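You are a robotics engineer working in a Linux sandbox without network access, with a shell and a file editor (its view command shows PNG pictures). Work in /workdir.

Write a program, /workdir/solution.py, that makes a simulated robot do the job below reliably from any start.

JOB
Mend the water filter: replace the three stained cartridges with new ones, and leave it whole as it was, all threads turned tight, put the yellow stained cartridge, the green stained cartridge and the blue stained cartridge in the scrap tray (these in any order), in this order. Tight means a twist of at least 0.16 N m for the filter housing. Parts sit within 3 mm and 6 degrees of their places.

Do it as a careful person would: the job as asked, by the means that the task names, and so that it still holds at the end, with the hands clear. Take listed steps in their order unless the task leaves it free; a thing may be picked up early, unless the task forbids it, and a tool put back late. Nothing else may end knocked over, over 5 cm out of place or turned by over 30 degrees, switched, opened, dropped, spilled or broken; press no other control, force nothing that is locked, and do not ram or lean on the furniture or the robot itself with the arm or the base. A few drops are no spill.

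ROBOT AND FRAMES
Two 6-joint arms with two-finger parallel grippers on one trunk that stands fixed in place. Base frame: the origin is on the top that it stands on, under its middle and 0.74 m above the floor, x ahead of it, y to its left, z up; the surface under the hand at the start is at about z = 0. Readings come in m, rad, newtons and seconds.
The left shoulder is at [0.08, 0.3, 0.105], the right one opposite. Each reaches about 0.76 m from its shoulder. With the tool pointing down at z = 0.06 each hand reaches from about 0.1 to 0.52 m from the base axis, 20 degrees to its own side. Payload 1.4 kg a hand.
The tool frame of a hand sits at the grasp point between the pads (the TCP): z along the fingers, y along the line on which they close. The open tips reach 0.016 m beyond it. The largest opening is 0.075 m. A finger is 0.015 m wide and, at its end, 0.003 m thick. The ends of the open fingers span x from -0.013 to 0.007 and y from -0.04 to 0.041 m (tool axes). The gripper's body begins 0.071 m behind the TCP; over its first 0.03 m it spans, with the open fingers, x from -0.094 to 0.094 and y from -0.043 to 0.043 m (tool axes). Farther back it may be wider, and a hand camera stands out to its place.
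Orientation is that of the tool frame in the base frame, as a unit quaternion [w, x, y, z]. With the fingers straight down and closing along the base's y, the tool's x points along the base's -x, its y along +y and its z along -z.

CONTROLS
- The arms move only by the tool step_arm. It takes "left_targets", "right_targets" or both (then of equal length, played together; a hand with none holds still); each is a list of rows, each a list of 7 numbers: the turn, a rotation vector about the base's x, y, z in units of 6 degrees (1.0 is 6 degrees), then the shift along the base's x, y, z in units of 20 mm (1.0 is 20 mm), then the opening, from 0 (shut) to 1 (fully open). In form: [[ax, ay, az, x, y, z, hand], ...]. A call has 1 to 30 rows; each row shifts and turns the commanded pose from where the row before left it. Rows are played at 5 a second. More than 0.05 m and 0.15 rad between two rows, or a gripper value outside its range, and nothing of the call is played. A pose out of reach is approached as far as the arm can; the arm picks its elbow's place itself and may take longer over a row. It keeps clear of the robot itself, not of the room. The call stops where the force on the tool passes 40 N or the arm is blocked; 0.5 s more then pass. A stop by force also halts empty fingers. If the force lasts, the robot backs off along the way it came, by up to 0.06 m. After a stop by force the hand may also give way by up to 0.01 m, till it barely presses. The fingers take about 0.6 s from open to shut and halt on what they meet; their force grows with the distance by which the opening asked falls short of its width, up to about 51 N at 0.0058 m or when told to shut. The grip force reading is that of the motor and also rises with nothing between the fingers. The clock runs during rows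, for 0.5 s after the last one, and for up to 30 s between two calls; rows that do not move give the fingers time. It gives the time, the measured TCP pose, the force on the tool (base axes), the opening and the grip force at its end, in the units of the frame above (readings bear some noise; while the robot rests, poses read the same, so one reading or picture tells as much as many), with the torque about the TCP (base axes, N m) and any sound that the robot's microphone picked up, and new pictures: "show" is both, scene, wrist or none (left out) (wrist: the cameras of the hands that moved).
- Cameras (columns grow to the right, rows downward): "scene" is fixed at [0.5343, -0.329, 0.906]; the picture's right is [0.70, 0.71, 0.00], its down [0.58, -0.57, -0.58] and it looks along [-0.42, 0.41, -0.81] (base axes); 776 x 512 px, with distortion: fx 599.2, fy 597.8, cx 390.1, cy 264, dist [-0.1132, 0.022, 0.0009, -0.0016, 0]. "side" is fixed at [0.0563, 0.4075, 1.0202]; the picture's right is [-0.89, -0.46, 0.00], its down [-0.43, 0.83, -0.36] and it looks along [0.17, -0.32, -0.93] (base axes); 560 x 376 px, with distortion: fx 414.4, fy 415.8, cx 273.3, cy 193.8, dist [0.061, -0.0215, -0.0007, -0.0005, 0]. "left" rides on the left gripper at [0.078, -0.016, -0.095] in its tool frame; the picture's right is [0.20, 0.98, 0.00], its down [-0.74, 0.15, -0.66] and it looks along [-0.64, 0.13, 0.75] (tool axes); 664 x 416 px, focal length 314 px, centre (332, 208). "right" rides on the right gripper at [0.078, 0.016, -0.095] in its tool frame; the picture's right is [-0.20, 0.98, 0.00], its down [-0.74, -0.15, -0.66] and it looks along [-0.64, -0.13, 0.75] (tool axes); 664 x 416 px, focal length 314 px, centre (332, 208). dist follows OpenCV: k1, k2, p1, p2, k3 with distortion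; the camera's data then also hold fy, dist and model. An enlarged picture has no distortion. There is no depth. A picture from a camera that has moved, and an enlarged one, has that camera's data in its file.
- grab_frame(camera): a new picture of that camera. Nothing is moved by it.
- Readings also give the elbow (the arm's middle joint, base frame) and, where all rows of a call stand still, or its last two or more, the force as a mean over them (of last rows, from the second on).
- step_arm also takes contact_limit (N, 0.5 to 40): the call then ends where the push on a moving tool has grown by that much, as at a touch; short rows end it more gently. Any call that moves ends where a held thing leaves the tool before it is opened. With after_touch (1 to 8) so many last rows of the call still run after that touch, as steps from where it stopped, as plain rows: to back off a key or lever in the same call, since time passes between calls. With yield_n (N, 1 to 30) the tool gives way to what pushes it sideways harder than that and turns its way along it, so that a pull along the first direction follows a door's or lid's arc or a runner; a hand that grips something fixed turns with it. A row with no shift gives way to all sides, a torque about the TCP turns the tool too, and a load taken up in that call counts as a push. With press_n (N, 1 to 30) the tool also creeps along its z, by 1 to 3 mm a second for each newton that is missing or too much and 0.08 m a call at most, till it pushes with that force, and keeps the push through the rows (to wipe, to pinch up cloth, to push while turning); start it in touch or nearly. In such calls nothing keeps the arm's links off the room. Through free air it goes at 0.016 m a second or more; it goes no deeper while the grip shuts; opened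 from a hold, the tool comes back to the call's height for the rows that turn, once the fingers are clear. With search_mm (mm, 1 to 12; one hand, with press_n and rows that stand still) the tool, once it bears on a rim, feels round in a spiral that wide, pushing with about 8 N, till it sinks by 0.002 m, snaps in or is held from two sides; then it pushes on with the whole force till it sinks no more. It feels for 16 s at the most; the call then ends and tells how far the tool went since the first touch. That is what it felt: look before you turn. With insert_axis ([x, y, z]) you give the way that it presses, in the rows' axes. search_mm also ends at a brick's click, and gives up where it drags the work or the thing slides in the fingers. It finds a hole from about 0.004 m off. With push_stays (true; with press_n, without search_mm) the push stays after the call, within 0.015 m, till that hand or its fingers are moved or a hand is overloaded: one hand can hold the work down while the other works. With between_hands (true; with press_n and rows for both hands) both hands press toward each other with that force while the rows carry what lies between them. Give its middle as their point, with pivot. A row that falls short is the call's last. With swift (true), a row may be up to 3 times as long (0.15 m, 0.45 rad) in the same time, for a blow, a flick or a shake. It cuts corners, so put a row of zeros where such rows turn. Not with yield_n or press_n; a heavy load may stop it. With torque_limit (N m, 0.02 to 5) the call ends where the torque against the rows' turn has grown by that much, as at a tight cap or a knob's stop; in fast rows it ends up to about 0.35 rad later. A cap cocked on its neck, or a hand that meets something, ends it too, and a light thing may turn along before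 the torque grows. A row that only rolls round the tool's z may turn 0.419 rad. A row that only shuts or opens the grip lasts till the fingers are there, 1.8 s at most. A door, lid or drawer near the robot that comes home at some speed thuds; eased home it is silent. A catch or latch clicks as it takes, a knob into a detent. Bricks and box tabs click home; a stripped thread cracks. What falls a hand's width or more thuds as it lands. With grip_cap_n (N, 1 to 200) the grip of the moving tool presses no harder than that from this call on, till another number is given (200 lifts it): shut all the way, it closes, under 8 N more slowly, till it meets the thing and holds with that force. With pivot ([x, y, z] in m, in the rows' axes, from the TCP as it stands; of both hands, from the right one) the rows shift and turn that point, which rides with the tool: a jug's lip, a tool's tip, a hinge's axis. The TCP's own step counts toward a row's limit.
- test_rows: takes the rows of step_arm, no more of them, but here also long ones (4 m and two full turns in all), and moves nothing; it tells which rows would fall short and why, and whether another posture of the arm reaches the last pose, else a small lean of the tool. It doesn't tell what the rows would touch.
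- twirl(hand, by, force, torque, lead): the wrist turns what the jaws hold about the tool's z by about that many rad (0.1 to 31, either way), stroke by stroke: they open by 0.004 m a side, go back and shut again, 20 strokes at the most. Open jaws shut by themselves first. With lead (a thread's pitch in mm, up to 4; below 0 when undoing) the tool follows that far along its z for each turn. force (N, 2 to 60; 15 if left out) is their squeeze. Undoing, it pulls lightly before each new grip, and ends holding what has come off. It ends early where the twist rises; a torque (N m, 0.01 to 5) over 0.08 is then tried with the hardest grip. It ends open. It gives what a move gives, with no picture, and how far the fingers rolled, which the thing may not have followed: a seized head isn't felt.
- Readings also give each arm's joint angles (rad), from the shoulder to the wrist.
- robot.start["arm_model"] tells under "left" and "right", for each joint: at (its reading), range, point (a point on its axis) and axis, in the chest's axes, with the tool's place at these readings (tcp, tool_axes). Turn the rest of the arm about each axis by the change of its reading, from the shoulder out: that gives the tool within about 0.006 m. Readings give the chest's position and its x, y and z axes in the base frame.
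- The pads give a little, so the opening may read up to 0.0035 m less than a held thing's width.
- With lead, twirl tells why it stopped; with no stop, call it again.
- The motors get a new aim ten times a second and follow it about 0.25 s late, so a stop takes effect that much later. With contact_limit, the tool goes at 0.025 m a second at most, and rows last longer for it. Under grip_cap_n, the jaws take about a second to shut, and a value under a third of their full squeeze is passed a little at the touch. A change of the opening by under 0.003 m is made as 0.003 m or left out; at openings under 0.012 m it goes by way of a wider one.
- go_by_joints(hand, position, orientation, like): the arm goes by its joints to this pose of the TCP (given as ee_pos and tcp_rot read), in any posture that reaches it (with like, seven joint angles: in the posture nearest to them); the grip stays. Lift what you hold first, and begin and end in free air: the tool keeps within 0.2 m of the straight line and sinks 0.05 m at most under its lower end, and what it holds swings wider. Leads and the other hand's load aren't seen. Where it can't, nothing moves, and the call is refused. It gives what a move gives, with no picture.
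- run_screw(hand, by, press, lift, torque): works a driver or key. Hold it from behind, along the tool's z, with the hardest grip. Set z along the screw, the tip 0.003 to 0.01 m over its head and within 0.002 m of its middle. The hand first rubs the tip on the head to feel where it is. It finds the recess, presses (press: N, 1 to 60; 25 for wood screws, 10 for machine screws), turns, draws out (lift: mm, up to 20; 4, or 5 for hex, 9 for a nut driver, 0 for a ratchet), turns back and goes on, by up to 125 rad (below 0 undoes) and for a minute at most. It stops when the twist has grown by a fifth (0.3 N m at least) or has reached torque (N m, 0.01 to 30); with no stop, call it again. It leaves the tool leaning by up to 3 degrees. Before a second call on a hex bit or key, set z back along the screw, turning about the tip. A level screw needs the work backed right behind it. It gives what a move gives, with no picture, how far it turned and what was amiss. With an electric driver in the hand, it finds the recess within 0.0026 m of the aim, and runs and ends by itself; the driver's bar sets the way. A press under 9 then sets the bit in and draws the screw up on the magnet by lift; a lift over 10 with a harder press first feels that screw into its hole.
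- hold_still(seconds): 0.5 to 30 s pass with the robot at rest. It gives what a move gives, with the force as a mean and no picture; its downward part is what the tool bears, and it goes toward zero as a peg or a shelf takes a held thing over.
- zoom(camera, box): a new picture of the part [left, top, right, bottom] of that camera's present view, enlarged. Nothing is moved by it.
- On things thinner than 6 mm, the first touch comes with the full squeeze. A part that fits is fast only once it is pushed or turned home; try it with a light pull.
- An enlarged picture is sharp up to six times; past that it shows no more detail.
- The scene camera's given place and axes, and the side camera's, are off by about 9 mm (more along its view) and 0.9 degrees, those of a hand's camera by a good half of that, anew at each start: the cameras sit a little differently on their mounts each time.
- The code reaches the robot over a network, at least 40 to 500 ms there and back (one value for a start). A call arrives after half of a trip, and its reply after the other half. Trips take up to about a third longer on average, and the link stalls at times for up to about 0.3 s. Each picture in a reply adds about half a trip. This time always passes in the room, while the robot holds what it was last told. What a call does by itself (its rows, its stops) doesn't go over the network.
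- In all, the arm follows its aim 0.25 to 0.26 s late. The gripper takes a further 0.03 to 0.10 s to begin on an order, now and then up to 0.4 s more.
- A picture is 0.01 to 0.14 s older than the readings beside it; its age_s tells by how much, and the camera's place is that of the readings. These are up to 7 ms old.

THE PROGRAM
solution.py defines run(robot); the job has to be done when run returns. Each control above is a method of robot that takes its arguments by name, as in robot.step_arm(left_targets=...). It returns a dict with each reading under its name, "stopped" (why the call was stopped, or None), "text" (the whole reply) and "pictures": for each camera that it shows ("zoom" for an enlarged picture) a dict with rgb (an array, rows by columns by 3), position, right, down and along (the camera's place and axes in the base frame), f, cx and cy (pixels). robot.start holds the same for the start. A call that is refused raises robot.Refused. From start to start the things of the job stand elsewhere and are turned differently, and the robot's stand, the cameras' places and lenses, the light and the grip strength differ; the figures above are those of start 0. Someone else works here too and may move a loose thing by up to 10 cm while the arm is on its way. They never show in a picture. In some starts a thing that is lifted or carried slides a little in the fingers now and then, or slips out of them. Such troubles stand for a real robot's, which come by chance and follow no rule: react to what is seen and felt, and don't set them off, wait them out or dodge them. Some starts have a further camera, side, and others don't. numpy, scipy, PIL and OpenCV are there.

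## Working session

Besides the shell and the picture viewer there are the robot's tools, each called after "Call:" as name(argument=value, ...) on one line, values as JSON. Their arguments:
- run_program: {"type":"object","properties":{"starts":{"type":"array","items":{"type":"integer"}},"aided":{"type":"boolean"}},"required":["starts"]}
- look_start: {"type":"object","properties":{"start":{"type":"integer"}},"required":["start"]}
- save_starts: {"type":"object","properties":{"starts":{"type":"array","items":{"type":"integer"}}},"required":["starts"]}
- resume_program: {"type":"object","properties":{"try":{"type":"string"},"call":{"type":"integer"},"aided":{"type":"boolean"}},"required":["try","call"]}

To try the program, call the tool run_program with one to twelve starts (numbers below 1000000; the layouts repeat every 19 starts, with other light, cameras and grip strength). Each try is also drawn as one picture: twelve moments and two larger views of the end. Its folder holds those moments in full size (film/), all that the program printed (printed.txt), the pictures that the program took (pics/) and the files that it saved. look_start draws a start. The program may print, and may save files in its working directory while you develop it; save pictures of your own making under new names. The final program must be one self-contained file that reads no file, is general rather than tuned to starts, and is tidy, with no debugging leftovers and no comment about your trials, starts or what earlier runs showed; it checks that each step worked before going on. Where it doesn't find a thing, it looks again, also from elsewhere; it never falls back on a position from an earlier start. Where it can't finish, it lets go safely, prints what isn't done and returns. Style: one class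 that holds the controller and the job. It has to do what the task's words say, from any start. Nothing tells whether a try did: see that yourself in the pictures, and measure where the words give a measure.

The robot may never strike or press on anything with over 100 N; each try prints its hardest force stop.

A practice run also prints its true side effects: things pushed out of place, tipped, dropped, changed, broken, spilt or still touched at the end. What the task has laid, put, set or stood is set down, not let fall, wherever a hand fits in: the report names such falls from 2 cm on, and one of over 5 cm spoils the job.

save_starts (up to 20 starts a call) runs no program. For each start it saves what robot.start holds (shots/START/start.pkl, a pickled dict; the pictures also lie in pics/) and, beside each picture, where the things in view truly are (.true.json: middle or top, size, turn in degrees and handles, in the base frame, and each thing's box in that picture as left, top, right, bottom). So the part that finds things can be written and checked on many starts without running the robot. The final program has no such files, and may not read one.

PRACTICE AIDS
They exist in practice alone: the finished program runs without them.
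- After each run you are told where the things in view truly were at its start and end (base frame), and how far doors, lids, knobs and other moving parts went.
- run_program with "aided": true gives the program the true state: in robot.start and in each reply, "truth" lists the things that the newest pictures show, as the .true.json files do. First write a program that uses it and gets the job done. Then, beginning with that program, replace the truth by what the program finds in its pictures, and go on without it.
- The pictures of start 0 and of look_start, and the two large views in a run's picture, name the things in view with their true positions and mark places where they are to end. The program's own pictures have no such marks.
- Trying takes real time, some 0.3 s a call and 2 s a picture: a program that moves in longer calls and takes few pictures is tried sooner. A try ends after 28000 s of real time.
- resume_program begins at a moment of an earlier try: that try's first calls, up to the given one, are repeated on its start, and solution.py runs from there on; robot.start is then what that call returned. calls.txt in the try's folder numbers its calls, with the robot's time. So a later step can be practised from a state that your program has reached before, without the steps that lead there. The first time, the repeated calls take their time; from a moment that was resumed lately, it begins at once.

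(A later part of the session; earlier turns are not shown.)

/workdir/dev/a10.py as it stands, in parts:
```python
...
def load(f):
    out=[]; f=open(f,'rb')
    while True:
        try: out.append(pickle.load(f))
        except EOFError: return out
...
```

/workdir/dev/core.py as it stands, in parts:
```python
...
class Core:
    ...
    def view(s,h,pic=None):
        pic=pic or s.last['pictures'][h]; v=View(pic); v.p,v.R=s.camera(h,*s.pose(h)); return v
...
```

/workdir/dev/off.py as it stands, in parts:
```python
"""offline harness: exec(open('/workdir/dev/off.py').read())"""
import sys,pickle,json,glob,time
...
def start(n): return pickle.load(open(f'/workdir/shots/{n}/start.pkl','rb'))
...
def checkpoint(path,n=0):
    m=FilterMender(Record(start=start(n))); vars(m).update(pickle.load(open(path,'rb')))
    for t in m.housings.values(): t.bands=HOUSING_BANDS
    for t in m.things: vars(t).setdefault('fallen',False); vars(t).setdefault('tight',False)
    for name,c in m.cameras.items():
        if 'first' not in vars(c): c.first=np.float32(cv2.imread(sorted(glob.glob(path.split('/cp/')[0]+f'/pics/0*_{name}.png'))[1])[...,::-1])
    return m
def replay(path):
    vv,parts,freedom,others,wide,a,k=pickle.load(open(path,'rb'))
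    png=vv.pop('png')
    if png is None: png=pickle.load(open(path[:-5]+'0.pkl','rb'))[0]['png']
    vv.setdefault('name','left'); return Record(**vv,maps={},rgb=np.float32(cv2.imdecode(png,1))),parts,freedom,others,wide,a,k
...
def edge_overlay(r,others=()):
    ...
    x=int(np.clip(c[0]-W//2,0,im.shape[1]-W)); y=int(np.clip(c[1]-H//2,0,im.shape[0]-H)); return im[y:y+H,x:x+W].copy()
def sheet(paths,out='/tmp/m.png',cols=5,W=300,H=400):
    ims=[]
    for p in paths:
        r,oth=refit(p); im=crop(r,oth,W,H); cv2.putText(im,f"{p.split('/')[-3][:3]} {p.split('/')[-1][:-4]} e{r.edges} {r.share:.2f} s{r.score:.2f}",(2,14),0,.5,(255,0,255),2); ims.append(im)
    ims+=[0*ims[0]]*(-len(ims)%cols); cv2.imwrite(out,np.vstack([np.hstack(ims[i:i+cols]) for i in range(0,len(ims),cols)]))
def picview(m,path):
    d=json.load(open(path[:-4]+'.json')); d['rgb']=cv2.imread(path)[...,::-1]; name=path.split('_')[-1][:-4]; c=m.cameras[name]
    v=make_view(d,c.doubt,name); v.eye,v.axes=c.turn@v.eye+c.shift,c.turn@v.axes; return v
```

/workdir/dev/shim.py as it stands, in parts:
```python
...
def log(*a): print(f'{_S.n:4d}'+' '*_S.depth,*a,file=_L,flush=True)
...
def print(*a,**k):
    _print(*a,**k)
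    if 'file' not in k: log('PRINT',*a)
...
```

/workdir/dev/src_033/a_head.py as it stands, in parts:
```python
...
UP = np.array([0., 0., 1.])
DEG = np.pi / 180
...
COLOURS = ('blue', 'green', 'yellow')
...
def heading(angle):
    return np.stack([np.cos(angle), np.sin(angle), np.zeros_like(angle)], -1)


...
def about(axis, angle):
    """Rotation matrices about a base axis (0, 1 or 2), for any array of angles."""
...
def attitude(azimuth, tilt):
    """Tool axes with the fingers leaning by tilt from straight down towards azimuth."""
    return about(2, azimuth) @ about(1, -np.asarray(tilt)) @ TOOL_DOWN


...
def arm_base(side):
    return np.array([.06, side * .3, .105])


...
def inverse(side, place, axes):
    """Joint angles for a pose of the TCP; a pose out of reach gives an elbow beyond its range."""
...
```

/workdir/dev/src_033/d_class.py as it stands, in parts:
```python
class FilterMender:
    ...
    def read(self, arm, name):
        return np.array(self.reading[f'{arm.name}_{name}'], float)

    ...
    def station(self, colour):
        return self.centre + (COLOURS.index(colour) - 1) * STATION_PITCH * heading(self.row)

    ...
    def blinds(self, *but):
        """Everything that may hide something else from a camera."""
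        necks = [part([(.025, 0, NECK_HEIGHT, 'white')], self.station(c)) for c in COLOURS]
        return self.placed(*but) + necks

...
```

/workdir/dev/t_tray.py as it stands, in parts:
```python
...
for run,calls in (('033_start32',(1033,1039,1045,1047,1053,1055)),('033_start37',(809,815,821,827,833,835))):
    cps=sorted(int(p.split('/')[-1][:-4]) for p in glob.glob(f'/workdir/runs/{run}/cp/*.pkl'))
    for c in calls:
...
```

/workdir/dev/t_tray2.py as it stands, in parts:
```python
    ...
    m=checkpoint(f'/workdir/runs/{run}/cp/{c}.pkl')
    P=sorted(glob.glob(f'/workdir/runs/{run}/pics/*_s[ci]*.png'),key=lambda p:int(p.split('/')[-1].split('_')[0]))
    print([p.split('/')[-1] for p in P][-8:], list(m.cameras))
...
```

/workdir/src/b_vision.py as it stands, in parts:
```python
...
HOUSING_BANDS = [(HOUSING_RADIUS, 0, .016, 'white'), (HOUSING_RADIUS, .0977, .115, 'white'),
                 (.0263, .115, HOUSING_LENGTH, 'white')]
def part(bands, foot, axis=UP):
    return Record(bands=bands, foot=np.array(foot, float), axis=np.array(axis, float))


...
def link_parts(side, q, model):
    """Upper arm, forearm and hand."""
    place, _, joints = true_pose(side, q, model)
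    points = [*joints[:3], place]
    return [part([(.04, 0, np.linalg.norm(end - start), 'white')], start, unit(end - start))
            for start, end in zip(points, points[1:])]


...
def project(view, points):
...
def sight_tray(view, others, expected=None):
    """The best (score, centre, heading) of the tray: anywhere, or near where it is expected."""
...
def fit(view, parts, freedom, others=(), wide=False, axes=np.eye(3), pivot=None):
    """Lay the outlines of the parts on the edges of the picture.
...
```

```bash
cd /workdir && cat > /tmp/a.py <<'EOF'
exec(open('/workdir/dev/off.py').read())
for run in sorted(glob.glob('/workdir/runs/033_*')+glob.glob('/workdir/runs/022_*')):
    cps=sorted(int(p.split('/')[-1][:-4]) for p in glob.glob(f'{run}/cp/*.pkl'))
    m=checkpoint(f'{run}/cp/{cps[1]}.pkl')
    P=sorted(glob.glob(f'{run}/pics/*_s[ci]*.png'),key=lambda p:int(p.split('/')[-1].split('_')[0]))
    out=[]
    for f in sorted(glob.glob(f'{run}/fits/00[01]*_0.pkl')):
        if int(f.split('/')[-1][:4])>cps[1]: continue
        v,parts,fr,oth,w,a,k=replay(f)
        feet=[m.station(c) for c in COLOURS]
        parts=[*map(ring, COLOURS, feet), *(part(HOUSING_BANDS, foot) for foot in feet)]
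        seen=fit(v,parts,[0,0,.03,.03,.03,0],wide=True)
        first,there,last=(i.foot for i in seen.parts[:3])
        spin=about(2,m.row-np.arctan2(*(last-first)[1::-1]))
        T=spin@seen.view.axes@v.axes.T; S=m.centre+spin@(seen.view.eye-there)-T@v.eye
        p=[p for p in P if v.name in p.split('/')[-1]][1]
        c=m.cameras[v.name]; old=sight_tray(picview(m,p),m.blinds())
        keep=c.turn,c.shift; c.turn,c.shift=T,S; new=sight_tray(picview(m,p),m.blinds()); c.turn,c.shift=keep
        out.append(f'{v.name:5s} {c.doubt[0]/DEG:.1f} e{seen.edges} {seen.share:.2f} {seen.score:.2f} old {(old[1][:2]*1e3).round()} new {(new[1][:2]*1e3).round()} {new[0]:.2f}')
    print(run[-11:],' | '.join(out[-2:]),flush=True)
EOF
python /tmp/a.py
```

```text
/022_start1 scene 0.3 e301 0.73 0.98 old [355. 357.] new [355. 357.] 1.00 | side  0.3 e357 0.78 0.87 old [355. 360.] new [355. 360.] 0.99
022_start11 scene 0.3 e299 0.73 0.96 old [343. 348.] new [343. 348.] 1.00 | side  0.3 e405 0.86 1.00 old [349. 348.] new [349. 348.] 0.88
022_start13 scene 0.3 e203 0.41 0.82 old [298. 258.] new [298. 258.] 1.00 | side  0.3 e376 0.94 0.97 old [301. 261.] new [301. 261.] 1.00
022_start15 scene 0.3 e291 0.59 0.80 old [343. 363.] new [343. 363.] 1.00 | side  0.3 e394 0.80 0.99 old [364. 333.] new [364. 333.] 0.84
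022_start16 scene 0.3 e404 0.81 0.99 old [292. 207.] new [292. 207.] 1.00 | side  0.3 e300 0.74 0.97 old [295. 210.] new [295. 210.] 1.00
/022_start2 scene 0.3 e292 0.73 0.96 old [322. 348.] new [322. 348.] 1.00 | side  0.3 e321 0.72 0.87 old [322. 351.] new [322. 351.] 1.00
/022_start3 scene 1.0 e15 0.20 1.00 old [322. 318.] new [331. 426.] 0.83 | side  0.3 e311 0.74 0.97 old [304. 318.] new [304. 318.] 1.00
/022_start4 scene 0.3 e308 0.75 0.97 old [292. 330.] new [292. 330.] 0.99 | side  1.0 e134 0.31 0.68 old [289. 330.] new [292. 330.] 0.94
/022_start5 scene 0.3 e413 0.83 0.99 old [346. 363.] new [346. 363.] 1.00 | side  0.3 e355 0.80 1.00 old [343. 363.] new [343. 363.] 1.00
/022_start6 scene 1.0 e31 0.19 0.99 old [349. 384.] new [334. 444.] 1.00 | side  0.3 e406 0.84 0.86 old [349. 378.] new [349. 378.] 1.00
/022_start8 scene 0.3 e391 0.82 1.00 old [289. 261.] new [289. 261.] 1.00 | side  0.3 e365 0.86 1.00 old [289. 264.] new [289. 264.] 1.00
/022_start9 scene 0.3 e255 0.52 0.90 old [343. 366.] new [343. 366.] 1.00 | side  0.3 e348 0.82 0.99 old [343. 366.] new [343. 366.] 1.00
033_start19 scene 1.0 e0 0.00 0.02 old [277. 384.] new [277. 384.] 0.97 | side  0.3 e380 0.83 1.00 old [298. 360.] new [298. 360.] 0.96
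033_start20 scene 0.3 e326 0.78 0.96 old [340. 342.] new [334. 342.] 1.00 | side  1.0 e27 0.21 0.45 old [337. 375.] new [391. 357.] 0.99
033_start25 scene 1.0 e7 0.08 0.95 old [346. 339.] new [526. 492.] 0.83 | side  0.3 e387 0.84 1.00 old [358. 366.] new [358. 366.] 0.96
033_start26 scene 0.3 e414 0.84 0.98 old [352. 462.] new [352. 462.] 1.00 | side  0.3 e398 0.85 1.00 old [352. 459.] new [352. 459.] 0.76
033_start28 scene 0.3 e405 0.88 1.00 old [346. 357.] new [346. 357.] 1.00 | side  0.3 e273 0.81 0.97 old [355. 345.] new [355. 345.] 0.75
033_start29 scene 0.3 e384 0.81 0.81 old [301. 219.] new [301. 219.] 1.00 | side  0.3 e363 0.82 1.00 old [298. 216.] new [298. 216.] 1.00
033_start31 scene 1.0 e19 0.20 0.98 old [283. 249.] new [286. 342.] 1.00 | side  0.3 e297 0.76 0.89 old [292. 279.] new [292. 279.] 0.98
033_start32 scene 1.0 e11 0.12 0.93 old [316. 294.] new [271. 351.] 0.99 | side  0.3 e321 0.74 0.88 old [277. 252.] new [277. 252.] 0.99
033_start33 scene 0.3 e366 0.82 0.94 old [424. 219.] new [424. 219.] 1.00 | side  0.3 e371 0.83 1.00 old [427. 219.] new [424. 219.] 1.00
033_start35 scene 0.3 e404 0.80 0.99 old [325. 234.] new [325. 234.] 0.54 | side  0.3 e370 0.83 1.00 old [292. 219.] new [292. 219.] 1.00
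033_start36 scene 0.3 e321 0.80 0.91 old [349. 378.] new [349. 378.] 1.00 | side  0.3 e337 0.82 0.88 old [274. 348.] new [274. 348.] 0.45
033_start37 scene 1.0 e34 0.45 0.85 old [244. 273.] new [232. 294.] 1.00 | side  0.3 e359 0.89 0.96 old [247. 315.] new [247. 315.] 1.00
```

```bash
cd /workdir && cat > /tmp/a.py <<'EOF'
exec(open('/workdir/dev/off.py').read())
ims=[]
for run in sorted(glob.glob('/workdir/runs/033_*')+glob.glob('/workdir/runs/022_*')):
    cps=sorted(int(p.split('/')[-1][:-4]) for p in glob.glob(f'{run}/cp/*.pkl'))
    m=checkpoint(f'{run}/cp/{cps[1]}.pkl')
    P=sorted(glob.glob(f'{run}/pics/*_s[ci]*.png'),key=lambda p:int(p.split('/')[-1].split('_')[0]))
    for name,c in m.cameras.items():
        if c.doubt[0]<.9*DEG: continue
        p=[p for p in P if name in p.split('/')[-1]][1]
        v=picview(m,p)
        for arm in m.arms:
            az=arm.side*65*DEG
            v.blinds+=link_parts(arm.side,inverse(arm.side,arm_base(arm.side)+.23*heading(az)+.125*UP,attitude(az,25*DEG)),arm.model)
        feet=[m.station(c) for c in COLOURS]
        parts=[*map(ring, COLOURS, feet), *(part(HOUSING_BANDS, foot) for foot in feet)]
        seen=fit(v,parts,[0,0,.03,.02,.02,0],wide=True)
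        first,there,last=(i.foot for i in seen.parts[:3])
        spin=about(2,m.row-np.arctan2(*(last-first)[1::-1]))
        T=spin@seen.view.axes@v.axes.T; S=m.centre+spin@(seen.view.eye-there)-T@v.eye
        old=sight_tray(v,m.blinds()); c.turn,c.shift=T,S; new=sight_tray(picview(m,p),m.blinds())
        print(run[-11:],f'{v.name:5s} e{seen.edges} {seen.share:.2f} {seen.score:.2f} old {(old[1][:2]*1e3).round()} new {(new[1][:2]*1e3).round()} {new[0]:.2f}',flush=True)
        im=edge_overlay(seen); cc=(2*project(seen.view,m.centre)).astype(int); x,y=np.clip(cc-[190,220],0,None); ims.append(cv2.resize(im[y:y+380,x:x+380],(380,380)))
ims+=[0*ims[0]]*(-len(ims)%4); cv2.imwrite('/tmp/m.png',np.vstack([np.hstack(ims[i:i+4]) for i in range(0,len(ims),4)]))
EOF
python /tmp/a.py
```

```text
/022_start3 scene e232 0.51 0.72 old [322. 318.] new [304. 315.] 1.00
/022_start4 side  e76 0.79 0.92 old [295. 333.] new [292. 330.] 0.94
/022_start6 scene e161 0.43 0.67 old [349. 384.] new [355. 378.] 0.98
033_start19 scene e14 0.10 0.24 old [277. 384.] new [211. 444.] 0.97
033_start20 side  e209 0.46 0.62 old [337. 375.] new [334. 345.] 1.00
033_start25 scene e234 0.56 0.80 old [346. 339.] new [352. 363.] 1.00
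033_start31 scene e251 0.63 0.83 old [283. 249.] new [295. 276.] 1.00
033_start32 scene e165 0.43 0.67 old [316. 294.] new [280. 249.] 1.00
033_start37 scene e311 0.71 0.80 old [244. 273.] new [247. 315.] 1.00
```

View /tmp/m.png

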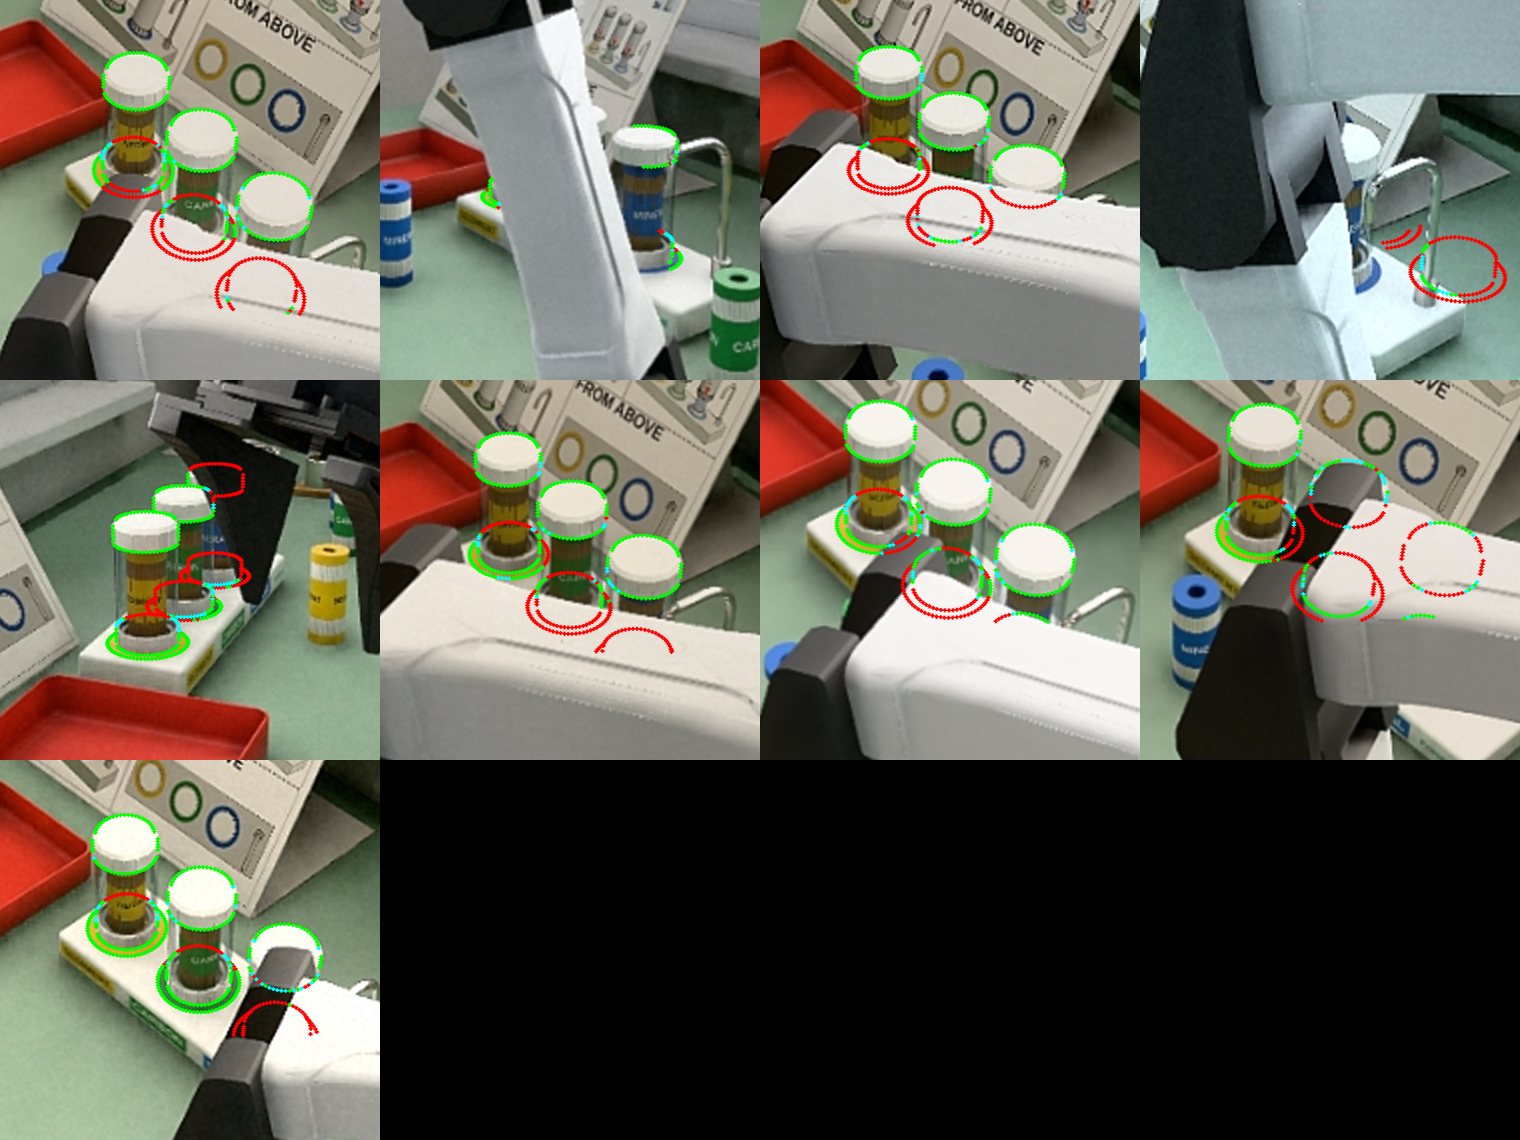

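```bash
cd /workdir && python - <<'EOF'
import pickle,glob
for p in sorted(glob.glob('shots/*/start.pkl'),key=lambda p:int(p.split('/')[1])):
    s=pickle.load(open(p,'rb')); print(p.split('/')[1],'side' in s['pictures'],end='; ')
EOF
echo; for r in runs/0{21,22,33}_*; do ls $r/pics | grep -q side || echo $r noside; done
```

```text
0 True; 1 True; 2 True; 3 True; 4 True; 5 True; 6 True; 7 True; 8 True; 9 True; 10 True; 11 True; 12 True; 13 True; 14 True; 15 True; 16 True; 17 True; 18 True; 
```

Call:
save_starts(starts=[38,39,40,41,42,43,44,45,46,47,48,49,50,51,52,53,54,55,56,57])

```text
shots/38: start.pkl, pics/000_scene.true.json, pics/000_right.true.json, pics/000_left.true.json, pics/000_side.true.json
shots/39: start.pkl, pics/000_scene.true.json, pics/000_right.true.json, pics/000_left.true.json, pics/000_side.true.json
shots/40: start.pkl, pics/000_scene.true.json, pics/000_right.true.json, pics/000_left.true.json, pics/000_side.true.json
shots/41: start.pkl, pics/000_scene.true.json, pics/000_right.true.json, pics/000_left.true.json, pics/000_side.true.json
shots/42: start.pkl, pics/000_scene.true.json, pics/000_right.true.json, pics/000_left.true.json, pics/000_side.true.json
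shots/43: start.pkl, pics/000_scene.true.json, pics/000_right.true.json, pics/000_left.true.json, pics/000_side.true.json
shots/44: start.pkl, pics/000_scene.true.json, pics/000_right.true.json, pics/000_left.true.json, pics/000_side.true.json
shots/45: start.pkl, pics/000_scene.true.json, pics/000_right.true.json, pics/000_left.true.json, pics/000_side.true.json
shots/46: start.pkl, pics/000_scene.true.json, pics/000_right.true.json, pics/000_left.true.json, pics/000_side.true.json
shots/47: start.pkl, pics/000_scene.true.json, pics/000_right.true.json, pics/000_left.true.json, pics/000_side.true.json
shots/48: start.pkl, pics/000_scene.true.json, pics/000_right.true.json, pics/000_left.true.json, pics/000_side.true.json
shots/49: start.pkl, pics/000_scene.true.json, pics/000_right.true.json, pics/000_left.true.json, pics/000_side.true.json
shots/50: start.pkl, pics/000_scene.true.json, pics/000_right.true.json, pics/000_left.true.json, pics/000_side.true.json
shots/51: start.pkl, pics/000_scene.true.json, pics/000_right.true.json, pics/000_left.true.json, pics/000_side.true.json
shots/52: start.pkl, pics/000_scene.true.json, pics/000_right.true.json, pics/000_left.true.json, pics/000_side.true.json
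shots/53: start.pkl, pics/000_scene.true.json, pics/000_right.true.json, pics/000_left.true.json, pics/000_side.true.json
shots/54: start.pkl, pics/000_scene.true.json, pics/000_right.true.json, pics/000_left.true.json, pics/000_side.true.json
shots/55: start.pkl, pics/000_scene.true.json, pics/000_right.true.json, pics/000_left.true.json, pics/000_side.true.json
shots/56: start.pkl, pics/000_scene.true.json, pics/000_right.true.json, pics/000_left.true.json, pics/000_side.true.json
shots/57: start.pkl, pics/000_scene.true.json, pics/000_right.true.json, pics/000_left.true.json, pics/000_side.true.json
```

```bash
cd /workdir && cat dev/build.py; grep -h "= stroke True" runs/033_*/log.txt | sed 's/.*M=\[\(.*\)\] gap.*/\1/' | awk '{printf "%s ",$3}'; echo; awk '/> tighten/{n++} n==1' runs/033_start32/log.txt | grep -E "stroke|!!" | cut -c1-170 | head -24
```

```text
import sys,glob
src=''.join(open(f).read() for f in sorted(glob.glob('/workdir/src/*.py')))
cfg=dict(a.split('=') for a in sys.argv[1:] if '=' in a)
if 'resume' in cfg: cfg['resume']=','.join(p if p[0]=='/' else '/workdir/runs/%s/cp/%s.pkl'%tuple(p.split('@')) for p in cfg['resume'].split(','))
for k in cfg:
    if cfg[k].isdigit(): cfg[k]=int(cfg[k])
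if 'final' not in sys.argv: src+=f'\n_CFG={cfg!r}\n'+open('/workdir/dev/shim.py').read()
compile(src,'solution.py','exec'); open('/workdir/solution.py','w').write(src); print(len(src.split('\n')),'lines')
75. 90. 106. 95. 110. 86. 83. 101. 71. 115. 119. 122. 115. 128. 113. 108. 85. 90. 132. 107. 111. 64. 77. 96. 89. 100. 119. 105. 108. 53. 
 237  = stroke False F=[-4.4  6.1 -0.3] M=[-9. 20.  5.] gap=57.1 gf=24
 241  = stroke False F=[-5.1  5.2 -0.8] M=[-4. 25.  8.] gap=57.0 gf=24
 245  = stroke False F=[-5.7  5.9  1.1] M=[-1. 16.  9.] gap=56.8 gf=24
 249  = stroke False F=[-5.6  6.4  0.4] M=[-7.  8.  9.] gap=56.8 gf=24
 253  = stroke False F=[-6.   6.2 -0.2] M=[-7. 14.  7.] gap=57.0 gf=24
 257  = stroke False F=[-4.4  5.4 -0.2] M=[14. 31.  9.] gap=57.0 gf=24
 261  = stroke False F=[-4.4  4.9  0.5] M=[15. 45. 13.] gap=57.0 gf=24
 265  = stroke False F=[-4.4  4.8 -0.1] M=[19. 47.  9.] gap=57.1 gf=24
 269  = stroke False F=[-4.5  5.8  0.3] M=[29. 50.  8.] gap=56.8 gf=24
 273    !! step_arm stopped in row 14 (left hand): the torque grew by the amount asked; the commanded pose is now the measured one ['stopped in row 14 (left hand): the to
 276  = stroke True F=[-6.   2.1 -3.1] M=[  2. -48. 132.] gap=57.0 gf=26
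```

```bash
cd /workdir && for r in runs/033_*; do echo $r $(grep -c "!! step_arm" $r/log.txt) stops, $(grep -c "= stroke" $r/log.txt) strokes, $(grep -c "still on its" $r/log.txt) still; done; grep -B14 "still on its" runs/033_start3[27]/log.txt | grep -E "line|!!|PRINT" | cut -c18-200 | head -30
```

```text
runs/033_start19 16 stops, 31 strokes, 0 still
runs/033_start20 5 stops, 24 strokes, 0 still
runs/033_start25 12 stops, 23 strokes, 3 still
runs/033_start26 12 stops, 29 strokes, 0 still
runs/033_start28 6 stops, 21 strokes, 0 still
runs/033_start29 2 stops, 0 strokes, 0 still
runs/033_start31 3 stops, 21 strokes, 0 still
runs/033_start32 46 stops, 57 strokes, 0 still
runs/033_start33 10 stops, 24 strokes, 1 still
runs/033_start35 21 stops, 0 strokes, 0 still
runs/033_start36 9 stops, 30 strokes, 0 still
runs/033_start37 16 stops, 30 strokes, 2 still
log.txt- 362   line l [297.7  43.  142.4] e=[ 0.3 -0.1  0.6] er=[-0.1  0.3  0. ] F=[ 2.5 -3.7  2.5] M=[ 9.  2. 10.] gap=74.9 gf=0
log.txt- 364   line l [297.5  42.5 153.3] e=[ -1.1  -0.3 -10.7] er=[ 0.2  0.4 -0.1] F=[  1.1   0.6 -16.8] M=[ -4. -16. -12.] gap=56.9 gf=38
log.txt: 364 PRINT Setback: the housing of the green station is still on its thread.
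log.txt- 417   line r [297.4  45.3 145.3] e=[-2.9 -4.7 -1.3] er=[-0.4  0.5 -0. ] F=[1.1 4.  2.6] M=[ -8.   5. -11.] gap=74.9 gf=0
log.txt- 419   line r [294.6  41.  155.1] e=[ 1.3  0.4 -8.1] er=[-0.3  0.2  0. ] F=[-1.   0.9 -4.3] M=[17.  0.  2.] gap=56.9 gf=38
log.txt: 419 PRINT Setback: the housing of the green station is still on its thread.
```

```bash
cd /workdir && grep -E "stroke|!!|> tighten|> unscrew" runs/033_start32/log.txt | cut -c1-110 | sed 's/step_arm stopped in //; s/: the torque.*//' | sed -n 20,95p; grep -B3 "still on its" runs/033_start{25,33}/log.txt | grep -E "line|!!" | cut -c18-200
```

```text
 432    !! row 4 (left hand)
 438  = stroke False F=[ 3.9 -4.8  5.6] M=[11.  0.  7.] gap=57.1 gf=24
 442    !! row 4 (left hand)
 448  = stroke False F=[ 3.  -4.1  6.2] M=[10. 11. 11.] gap=57.1 gf=28
 452    !! row 4 (left hand)
 458  = stroke False F=[ 3.7 -5.7  6.6] M=[25.  9.  9.] gap=56.9 gf=25
 462    !! row 3 (left hand)
 468  = stroke False F=[ 3.2 -4.6  5.9] M=[14. 15. 10.] gap=56.8 gf=23
 472    !! row 4 (left hand)
 478  = stroke False F=[ 2.2 -4.1  5.3] M=[-13.  -8.  10.] gap=57.1 gf=24
 482    !! row 4 (left hand)
 488  = stroke False F=[ 3.  -3.8  5.2] M=[-25.  -6.   9.] gap=57.0 gf=28
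 492    !! row 4 (left hand)
 498  = stroke False F=[ 3.1 -5.2  5.7] M=[ 0. -7. 13.] gap=56.8 gf=25
 502    !! row 4 (left hand)
 508  = stroke False F=[ 3.7 -3.8  5.6] M=[-19.  -6.  13.] gap=57.1 gf=24
 512    !! row 9 (left hand)
 518  = stroke False F=[ 2.7 -3.7  5.8] M=[ 0.  2. 10.] gap=57.0 gf=27
 522    !! row 4 (left hand)
 528  = stroke False F=[ 2.3 -3.4  5.5] M=[-18. -15.  10.] gap=56.8 gf=24
 532    !! row 3 (left hand)
 538  = stroke False F=[ 3.1 -5.2  5.2] M=[6. 0. 8.] gap=57.1 gf=25
 542    !! row 4 (left hand)
 548  = stroke False F=[ 2.4 -4.5  5.1] M=[ 5. -5.  7.] gap=57.0 gf=24
 552    !! row 4 (left hand)
 558  = stroke False F=[ 3.8 -4.6  5.7] M=[18. 10. 10.] gap=56.9 gf=26
 562    !! row 3 (left hand)
 568  = stroke False F=[ 1.1 -3.2  2.7] M=[ -6. -10.  10.] gap=57.1 gf=24
 572    !! row 4 (left hand)
 578  = stroke False F=[ 3.2 -4.5  6.6] M=[10. 16.  7.] gap=57.1 gf=25
 582    !! row 4 (left hand)
 588  = stroke False F=[ 2.2 -3.4  5.2] M=[-25.  -1.   7.] gap=56.8 gf=24
 592    !! row 4 (left hand)
 598  = stroke False F=[ 3.1 -3.3  5.3] M=[-6. -1. 10.] gap=57.0 gf=24
 602    !! row 4 (left hand)
 608  = stroke False F=[ 2.6 -4.3  5.6] M=[ -5. -10.   9.] gap=57.1 gf=28
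 612    !! row 3 (left hand)
 618  = stroke False F=[ 0.9 -3.6  4. ] M=[-7. -9.  8.] gap=56.9 gf=24
 622    !! row 3 (left hand)
 628  = stroke False F=[ 1.8 -4.8  5.7] M=[ 4.  2. 13.] gap=56.8 gf=25
 632    !! row 4 (left hand)
 638  = stroke False F=[ 1.8 -2.3  3.1] M=[-3. -8.  6.] gap=57.1 gf=24
 642    !! row 4 (left hand)
 648  = stroke False F=[ 4.7 -4.8  5.1] M=[1. 5. 4.] gap=57.1 gf=25
 652    !! row 4 (left hand)
 658  = stroke False F=[ 3.  -3.2  5.7] M=[-24.   2.  12.] gap=56.8 gf=25
 662    !! row 26 (left hand)
 665  = stroke True F=[-5.3  2.4 -3.6] M=[ -3. -20. 107.] gap=56.9 gf=25
 670 > unscrew the housing of the yellow station
 816 > tighten the housing of the yellow station
 824    !! row 4 (left hand)
 830  = stroke False F=[ 2.9 -3.1  3.8] M=[-6. 11. 10.] gap=56.9 gf=25
 834    !! row 4 (left hand)
 840  = stroke False F=[ 2.1 -2.1  4.7] M=[-12.   2.   8.] gap=57.1 gf=25
 844    !! row 4 (left hand)
 850  = stroke False F=[ 2.6 -3.1  4. ] M=[-11.  -2.  11.] gap=57.0 gf=24
 854    !! row 4 (left hand)
 860  = stroke False F=[ 2.4 -2.3  3.4] M=[-6.  1. 12.] gap=56.9 gf=25
 864    !! row 4 (left hand)
 870  = stroke False F=[ 4.2 -3.1  5.4] M=[ 2. 13. 12.] gap=57.1 gf=24
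 874    !! row 4 (left hand)
 880  = stroke False F=[ 3.3 -2.   4.3] M=[-30. -11.   8.] gap=57.1 gf=24
 884    !! row 4 (left hand)
 890  = stroke False F=[ 1.8 -2.   3.7] M=[-14. -24.  10.] gap=56.8 gf=25
 894    !! row 3 (left hand)
 900  = stroke False F=[ 2.  -2.2  4. ] M=[-30. -13.   9.] gap=57.1 gf=24
 905  = stroke False F=[-1.9  1.2  0.9] M=[29. 64. 12.] gap=57.1 gf=24
 909    !! row 4 (left hand)
 915  = stroke False F=[ 2.1 -2.2  4.6] M=[-32. -18.  10.] gap=56.8 gf=24
 919    !! row 4 (left hand)
 925  = stroke False F=[ 1.4 -2.5  4.4] M=[-35. -16.  10.] gap=57.1 gf=24
 929    !! row 5 (left hand)
 935  = stroke False F=[ 2.7 -2.5  3.2] M=[-15.   8.   5.] gap=57.0 gf=28
 940  = stroke False F=[-2.7  1.3 -1.2] M=[20. 62.  8.] gap=56.8 gf=24
 944    !! row 4 (left hand)
 950  = stroke False F=[ 1.8 -2.9  4.9] M=[-2. -4.  7.] gap=57.1 gf=24
log.txt- 264   line l [404.5  94.4 142.8] e=[ 0.3 -1.4 -1.8] er=[ 0.2 -0.1 -0.3] F=[ 3.3 -4.1  2.8] M=[10.  0. 10.] gap=74.9 gf=0
log.txt- 266   line l [405.4  93.7 152.8] e=[  0.4   0.7 -11.2] er=[ 0.8  0.5 -0.5] F=[-2.6  0.5 -7.5] M=[  2. -29.  -5.] gap=56.8 gf=29
log.txt- 291   line l [404.2  94.2 144.2] e=[0.1 1.4 1.7] er=[ 0.3  0.  -0.2] F=[ 3.2 -4.2  2.3] M=[9. 5. 9.] gap=75.0 gf=0
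log.txt- 293   line l [404.   95.7 157. ] e=[  0.1  -0.3 -11.8] er=[ 0.4  0.3 -0.5] F=[ -0.9  -1.  -16.5] M=[  4. -34.  -5.] gap=56.8 gf=28
log.txt- 318   line l [405.9  95.1 145.1] e=[-0.8 -1.2  0.1] er=[ 0.   0.1 -0.2] F=[ 3.  -2.6  1.2] M=[8. 2. 8.] gap=75.0 gf=0
log.txt- 320   line l [405.5  94.6 156.3] e=[ -0.4   0.2 -11.4] er=[ 0.1  0.1 -0.5] F=[ -2.3  -1.2 -16.3] M=[  2. -24. -14.] gap=57.0 gf=28
log.txt- 459   line l [337.7  56.8 143.9] e=[1.3 1.1 1.1] er=[-0.  -0.   0.1] F=[ 4.5 -3.   3.1] M=[11.  7.  6.] gap=75.0 gf=0
log.txt- 461   line l [338.6  57.4 155.5] e=[ -4.9   5.9 -11.5] er=[1.3 1.3 0.4] F=[ -3.1   0.3 -13.6] M=[ -4. -28.  -1.] gap=56.9 gf=24
```

```bash
cd /workdir && awk '$1>=222 && $1<=345' runs/033_start25/log.txt | grep -E "line l|!!|PRINT|> |= the" | cut -c1-175 | sed 's/: the torque.*//' | grep -v "gap=7[45]" | head -70
```

```text
 224    !! step_arm stopped in row 21 (left hand)
 225   line l [403.8  -0.4 138.3] e=[ 0.2 -1.2  2.4] er=[-0.1  0.7  7.3] F=[-0.4  0.   0.2] M=[ -1.   2. -13.] gap=56.8 gf=28
 231  > seek left the housing of the blue station .
 233   = the housing of the blue station station seated True foot [405.2  -0.7  34.8] tilt 0.3 hd 119 off [-0.7  0.3  0.8] TRUE [395.  -3.  93.] tilt 0 yaw 102.0 d=[10.   2.6 
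 233 > unscrew the housing of the green station
 233  > seek left the housing of the green station .
 235   = the housing of the green station station seated True foot [405.1  94.9  34.3] tilt 0.1 hd 123 off [-0.2 -0.   0.3] TRUE [395.  92.  93.] tilt 0 yaw -90.0 d=[10.   3.1
 241  line l [404.4  95.7 141.3] e=[-1.8 -1.9  0. ] er=[ 0.3 -0.2 -1.5] F=[-2.5  2.   0.3] M=[52. 37. -9.] gap=57.0 gf=29
 245  line l [404.4  95.7 142.4] e=[-0.  -1.  -0.5] er=[ 0.6 -0.2 -1.4] F=[-3.5  1.3 -0.6] M=[ 58.  44. -14.] gap=56.8 gf=29
 249  line l [404.4  95.7 143.5] e=[-0.6 -0.9 -1.7] er=[ 0.2 -0.  -1. ] F=[-3.6  1.8 -0.5] M=[ 38.  26. -10.] gap=56.8 gf=28
 253   !! step_arm stopped in row 4 (left hand)
 254  line l [404.4  95.7 145.6] e=[ 0.1 -0.7 -2.3] er=[  -0.2   -1.3 -129. ] F=[ 0.3 -1.9 -0.4] M=[15. 57. -2.] gap=56.8 gf=33
 257 > park the housing of the green station station
 259  > pick left the housing of the green station part[52.5  0.  90.9]
 259   > seek left the housing of the green station .
 261    = the housing of the green station station seated True foot [406.2  94.3  37.8] tilt 0.2 hd 74 off [-0.5  0.   3.8] TRUE [395.  92.  97.] tilt 0 yaw -42.0 d=[11.3  2.5
 266   line l [405.4  93.7 152.8] e=[  0.4   0.7 -11.2] er=[ 0.8  0.5 -0.5] F=[-2.6  0.5 -7.5] M=[  2. -29.  -5.] gap=56.8 gf=29
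 266 PRINT Setback: the housing of the green station is still on its thread.
 266 > free_hands
 268 > unscrew the housing of the green station
 268  > seek left the housing of the green station .
 270   = the housing of the green station station seated True foot [405.   93.4  38. ] tilt 0.1 hd 155 off [-0.8  0.   4. ] TRUE [395.  92.  97.] tilt 0 yaw -42.0 d=[10.   1.4
 276  line l [404.   95.1 146. ] e=[-0.8 -1.4 -0.9] er=[ 0.4  0.3 -1. ] F=[-4.1  3.   0.3] M=[31. 33. -8.] gap=56.8 gf=30
 280   !! step_arm stopped in row 4 (left hand)
 281  line l [404.   95.1 147.1] e=[ 0.1  0.9 -2.4] er=[  -0.    -1.1 -129.2] F=[ 2.1 -0.9  0.7] M=[20. 60. -7.] gap=57.2 gf=29
 284 > park the housing of the green station station
 286  > pick left the housing of the green station part[52.5  0.  90.9]
 286   > seek left the housing of the green station .
 288    = the housing of the green station station seated True foot [405.1  93.7  39.2] tilt 0.2 hd 86 off [-0.8  0.3  5.2] TRUE [395.  92.  98.] tilt 0 yaw 99.0 d=[10.2  1.9 
 293   line l [404.   95.7 157. ] e=[  0.1  -0.3 -11.8] er=[ 0.4  0.3 -0.5] F=[ -0.9  -1.  -16.5] M=[  4. -34.  -5.] gap=56.8 gf=28
 293 PRINT Setback: the housing of the green station is still on its thread.
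 293 > free_hands
 295 > unscrew the housing of the green station
 295  > seek left the housing of the green station .
 297   = the housing of the green station station seated True foot [403.   94.9  38.7] tilt 0.3 hd -18 off [-0.5  0.3  4.7] TRUE [395.  92.  98.] tilt 0 yaw 98.0 d=[ 8.3  2.9 
 303  line l [404.8  93.8 146.7] e=[ 0.1  0.9 -0.1] er=[ 0.6  0.4 -0.5] F=[-4.2  3.6 -0.3] M=[18. 20. -7.] gap=56.8 gf=29
 307   !! step_arm stopped in row 4 (left hand)
 308  line l [404.8  93.8 147.8] e=[-0.6 -0.3 -1.3] er=[   0.    -0.8 -127.9] F=[ 1.3 -1.3  1.7] M=[19. 63. -5.] gap=57.0 gf=29
 311 > park the housing of the green station station
 313  > pick left the housing of the green station part[52.5  0.  90.9]
 313   > seek left the housing of the green station .
 315    = the housing of the green station station seated True foot [405.1  92.7  40.1] tilt 0.2 hd 78 off [-0.2  0.   6.1] TRUE [395.  92.  99.] tilt 0 yaw -119.0 d=[10.2  1.
 320   line l [405.5  94.6 156.3] e=[ -0.4   0.2 -11.4] er=[ 0.1  0.1 -0.5] F=[ -2.3  -1.2 -16.3] M=[  2. -24. -14.] gap=57.0 gf=28
 320 PRINT Setback: the housing of the green station is still on its thread.
 320 > free_hands
 322 > unscrew the housing of the green station
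 322  > seek left the housing of the green station .
 324   = the housing of the green station station seated True foot [406.1  94.3  40.2] tilt 0.0 hd -162 off [-0.3  0.3  6.2] TRUE [395.  92.  99.] tilt 0 yaw -119.0 d=[11.   2
 330  line l [404.1  95.2 148.2] e=[ 0.2  0.5 -1. ] er=[-0.1  0.4  0.3] F=[-3.7  4.  -1.4] M=[-11.   5.  -6.] gap=57.0 gf=28
 334   !! step_arm stopped in row 19 (left hand)
 335  line l [404.1  95.2 148.3] e=[-0.9 -0.1 -2.6] er=[  0.4   1.7 -35.4] F=[-1.4  1.1  0.6] M=[-33.  -9.  -6.] gap=56.8 gf=27
 338 > park the housing of the green station station
 340  > pick left the housing of the green station part[52.5  0.  90.9]
 340   > seek left the housing of the green station .
 342    = the housing of the green station station seated True foot [403.3  94.2  40.8] tilt 0.2 hd 66 off [-1.   0.3  6.8] TRUE [395.  92.  99.] tilt 0 yaw 111.0 d=[8.4 2.4 0
```

```bash
cd /workdir && grep -h "PRINT" runs/0{21,22,33}_*/log.txt | sed 's/^ *[0-9]* *PRINT//' | sort | uniq -c | sort -rn; python - <<'EOF'
import re,glob,numpy as np
for f in sorted(glob.glob('/workdir/runs/0[23][123]_*/log.txt')):
    last={}
    for l in open(f):
        m=re.search(r'^ *(\d+) +(= |> pick \w+ )(the new \w+ cartridge)( table.*foot \[([^\]]*)\])?',l)
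        if not m: continue
        if m.group(2)!='= ' : continue
        if not m.group(5): last[m.group(3)]=None; continue
        p=np.array(m.group(5).split(),float); k=m.group(3)
        if k not in last: last[k]=('first',p)
        elif last[k] and last[k][0]=='first':
            d=np.linalg.norm(p-last[k][1]); last[k]=None
            if d>15: print(f.split('/')[-2],m.group(1),k,round(d),l[l.find('TRUE'):].strip()[:90])
EOF
```

```text
     14  Setback: the right arm met something on its way.
     14  Setback: the housing of the blue station was not found.
     10  Setback: the green stained cartridge was not found.
      9  Setback: the new blue cartridge is not where it was.
      9  Setback: the blue stained cartridge was not found.
      8  Setback: the left arm was stopped in row 13 (left hand): the held thing left the tool; the commanded pose is now the measured one.
      6  Setback: the scrap tray has been moved.
      5  Setback: the left arm was stopped in row 12 (left hand): the held thing left the tool; the commanded pose is now the measured one.
      5  Setback: the housing of the green station is still on its thread.
      4  Setback: the new blue cartridge does not come down.
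      3  Setback: the right arm was stopped in row 7 (right hand): the held thing left the tool; the commanded pose is now the measured one.
      3  Setback: the green stained cartridge is not where it was.
      3  Setback: the blue stained cartridge is not where it was.
      2  Setback: the right hand has no room for the new blue cartridge.
      2  Setback: the left hand has no room for the new blue cartridge.
      2  Setback: the left arm was stopped in row 8 (left hand): the held thing left the tool; the commanded pose is now the measured one.
      2  Setback: the housing of the green station was not found.
      2  Setback: the fingers did not get hold of the new blue cartridge.
      2  Not done: the new blue cartridge is not in the filter; the new green cartridge is not in the filter; the new yellow cartridge is not in the filter; the housing of the blue station is not tight; the blue stained cartridge is not in the scrap tray; the green stained cartridge is not in the scrap tray; the yellow stained cartridge is not in the scrap tray.
      1  Setback: the right arm finds no clear way.
      1  Setback: the new blue cartridge has been moved.
      1  Setback: the left hand has no room for the new yellow cartridge.
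      1  Setback: the left hand has no room for the new green cartridge.
      1  Setback: the left arm was stopped in row 6 (left hand): the held thing left the tool; the commanded pose is now the measured one.
      1  Setback: the left arm was stopped in row 22 (left hand): the arm was blocked; the commanded pose is now the measured one.
      1  Setback: the left arm was stopped in row 14 (left hand): the held thing left the tool; the commanded pose is now the measured one.
      1  Setback: the housing of the yellow station is still on its thread.
      1  Setback: the housing of the yellow station has been moved.
      1  Setback: the housing of the blue station does not go on its station.
      1  Setback: the blue stained cartridge does not come down.
033_start32 751 the new yellow cartridge 40 TRUE [ 234. -297.   48.] tilt 0 yaw -32.0 d=[-28.  -13.   -0.6]
033_start37 650 the new yellow cartridge 20 TRUE [  62. -134.   48.] tilt 0 yaw 23.0 d=[5.7 2.9 0.6]
```

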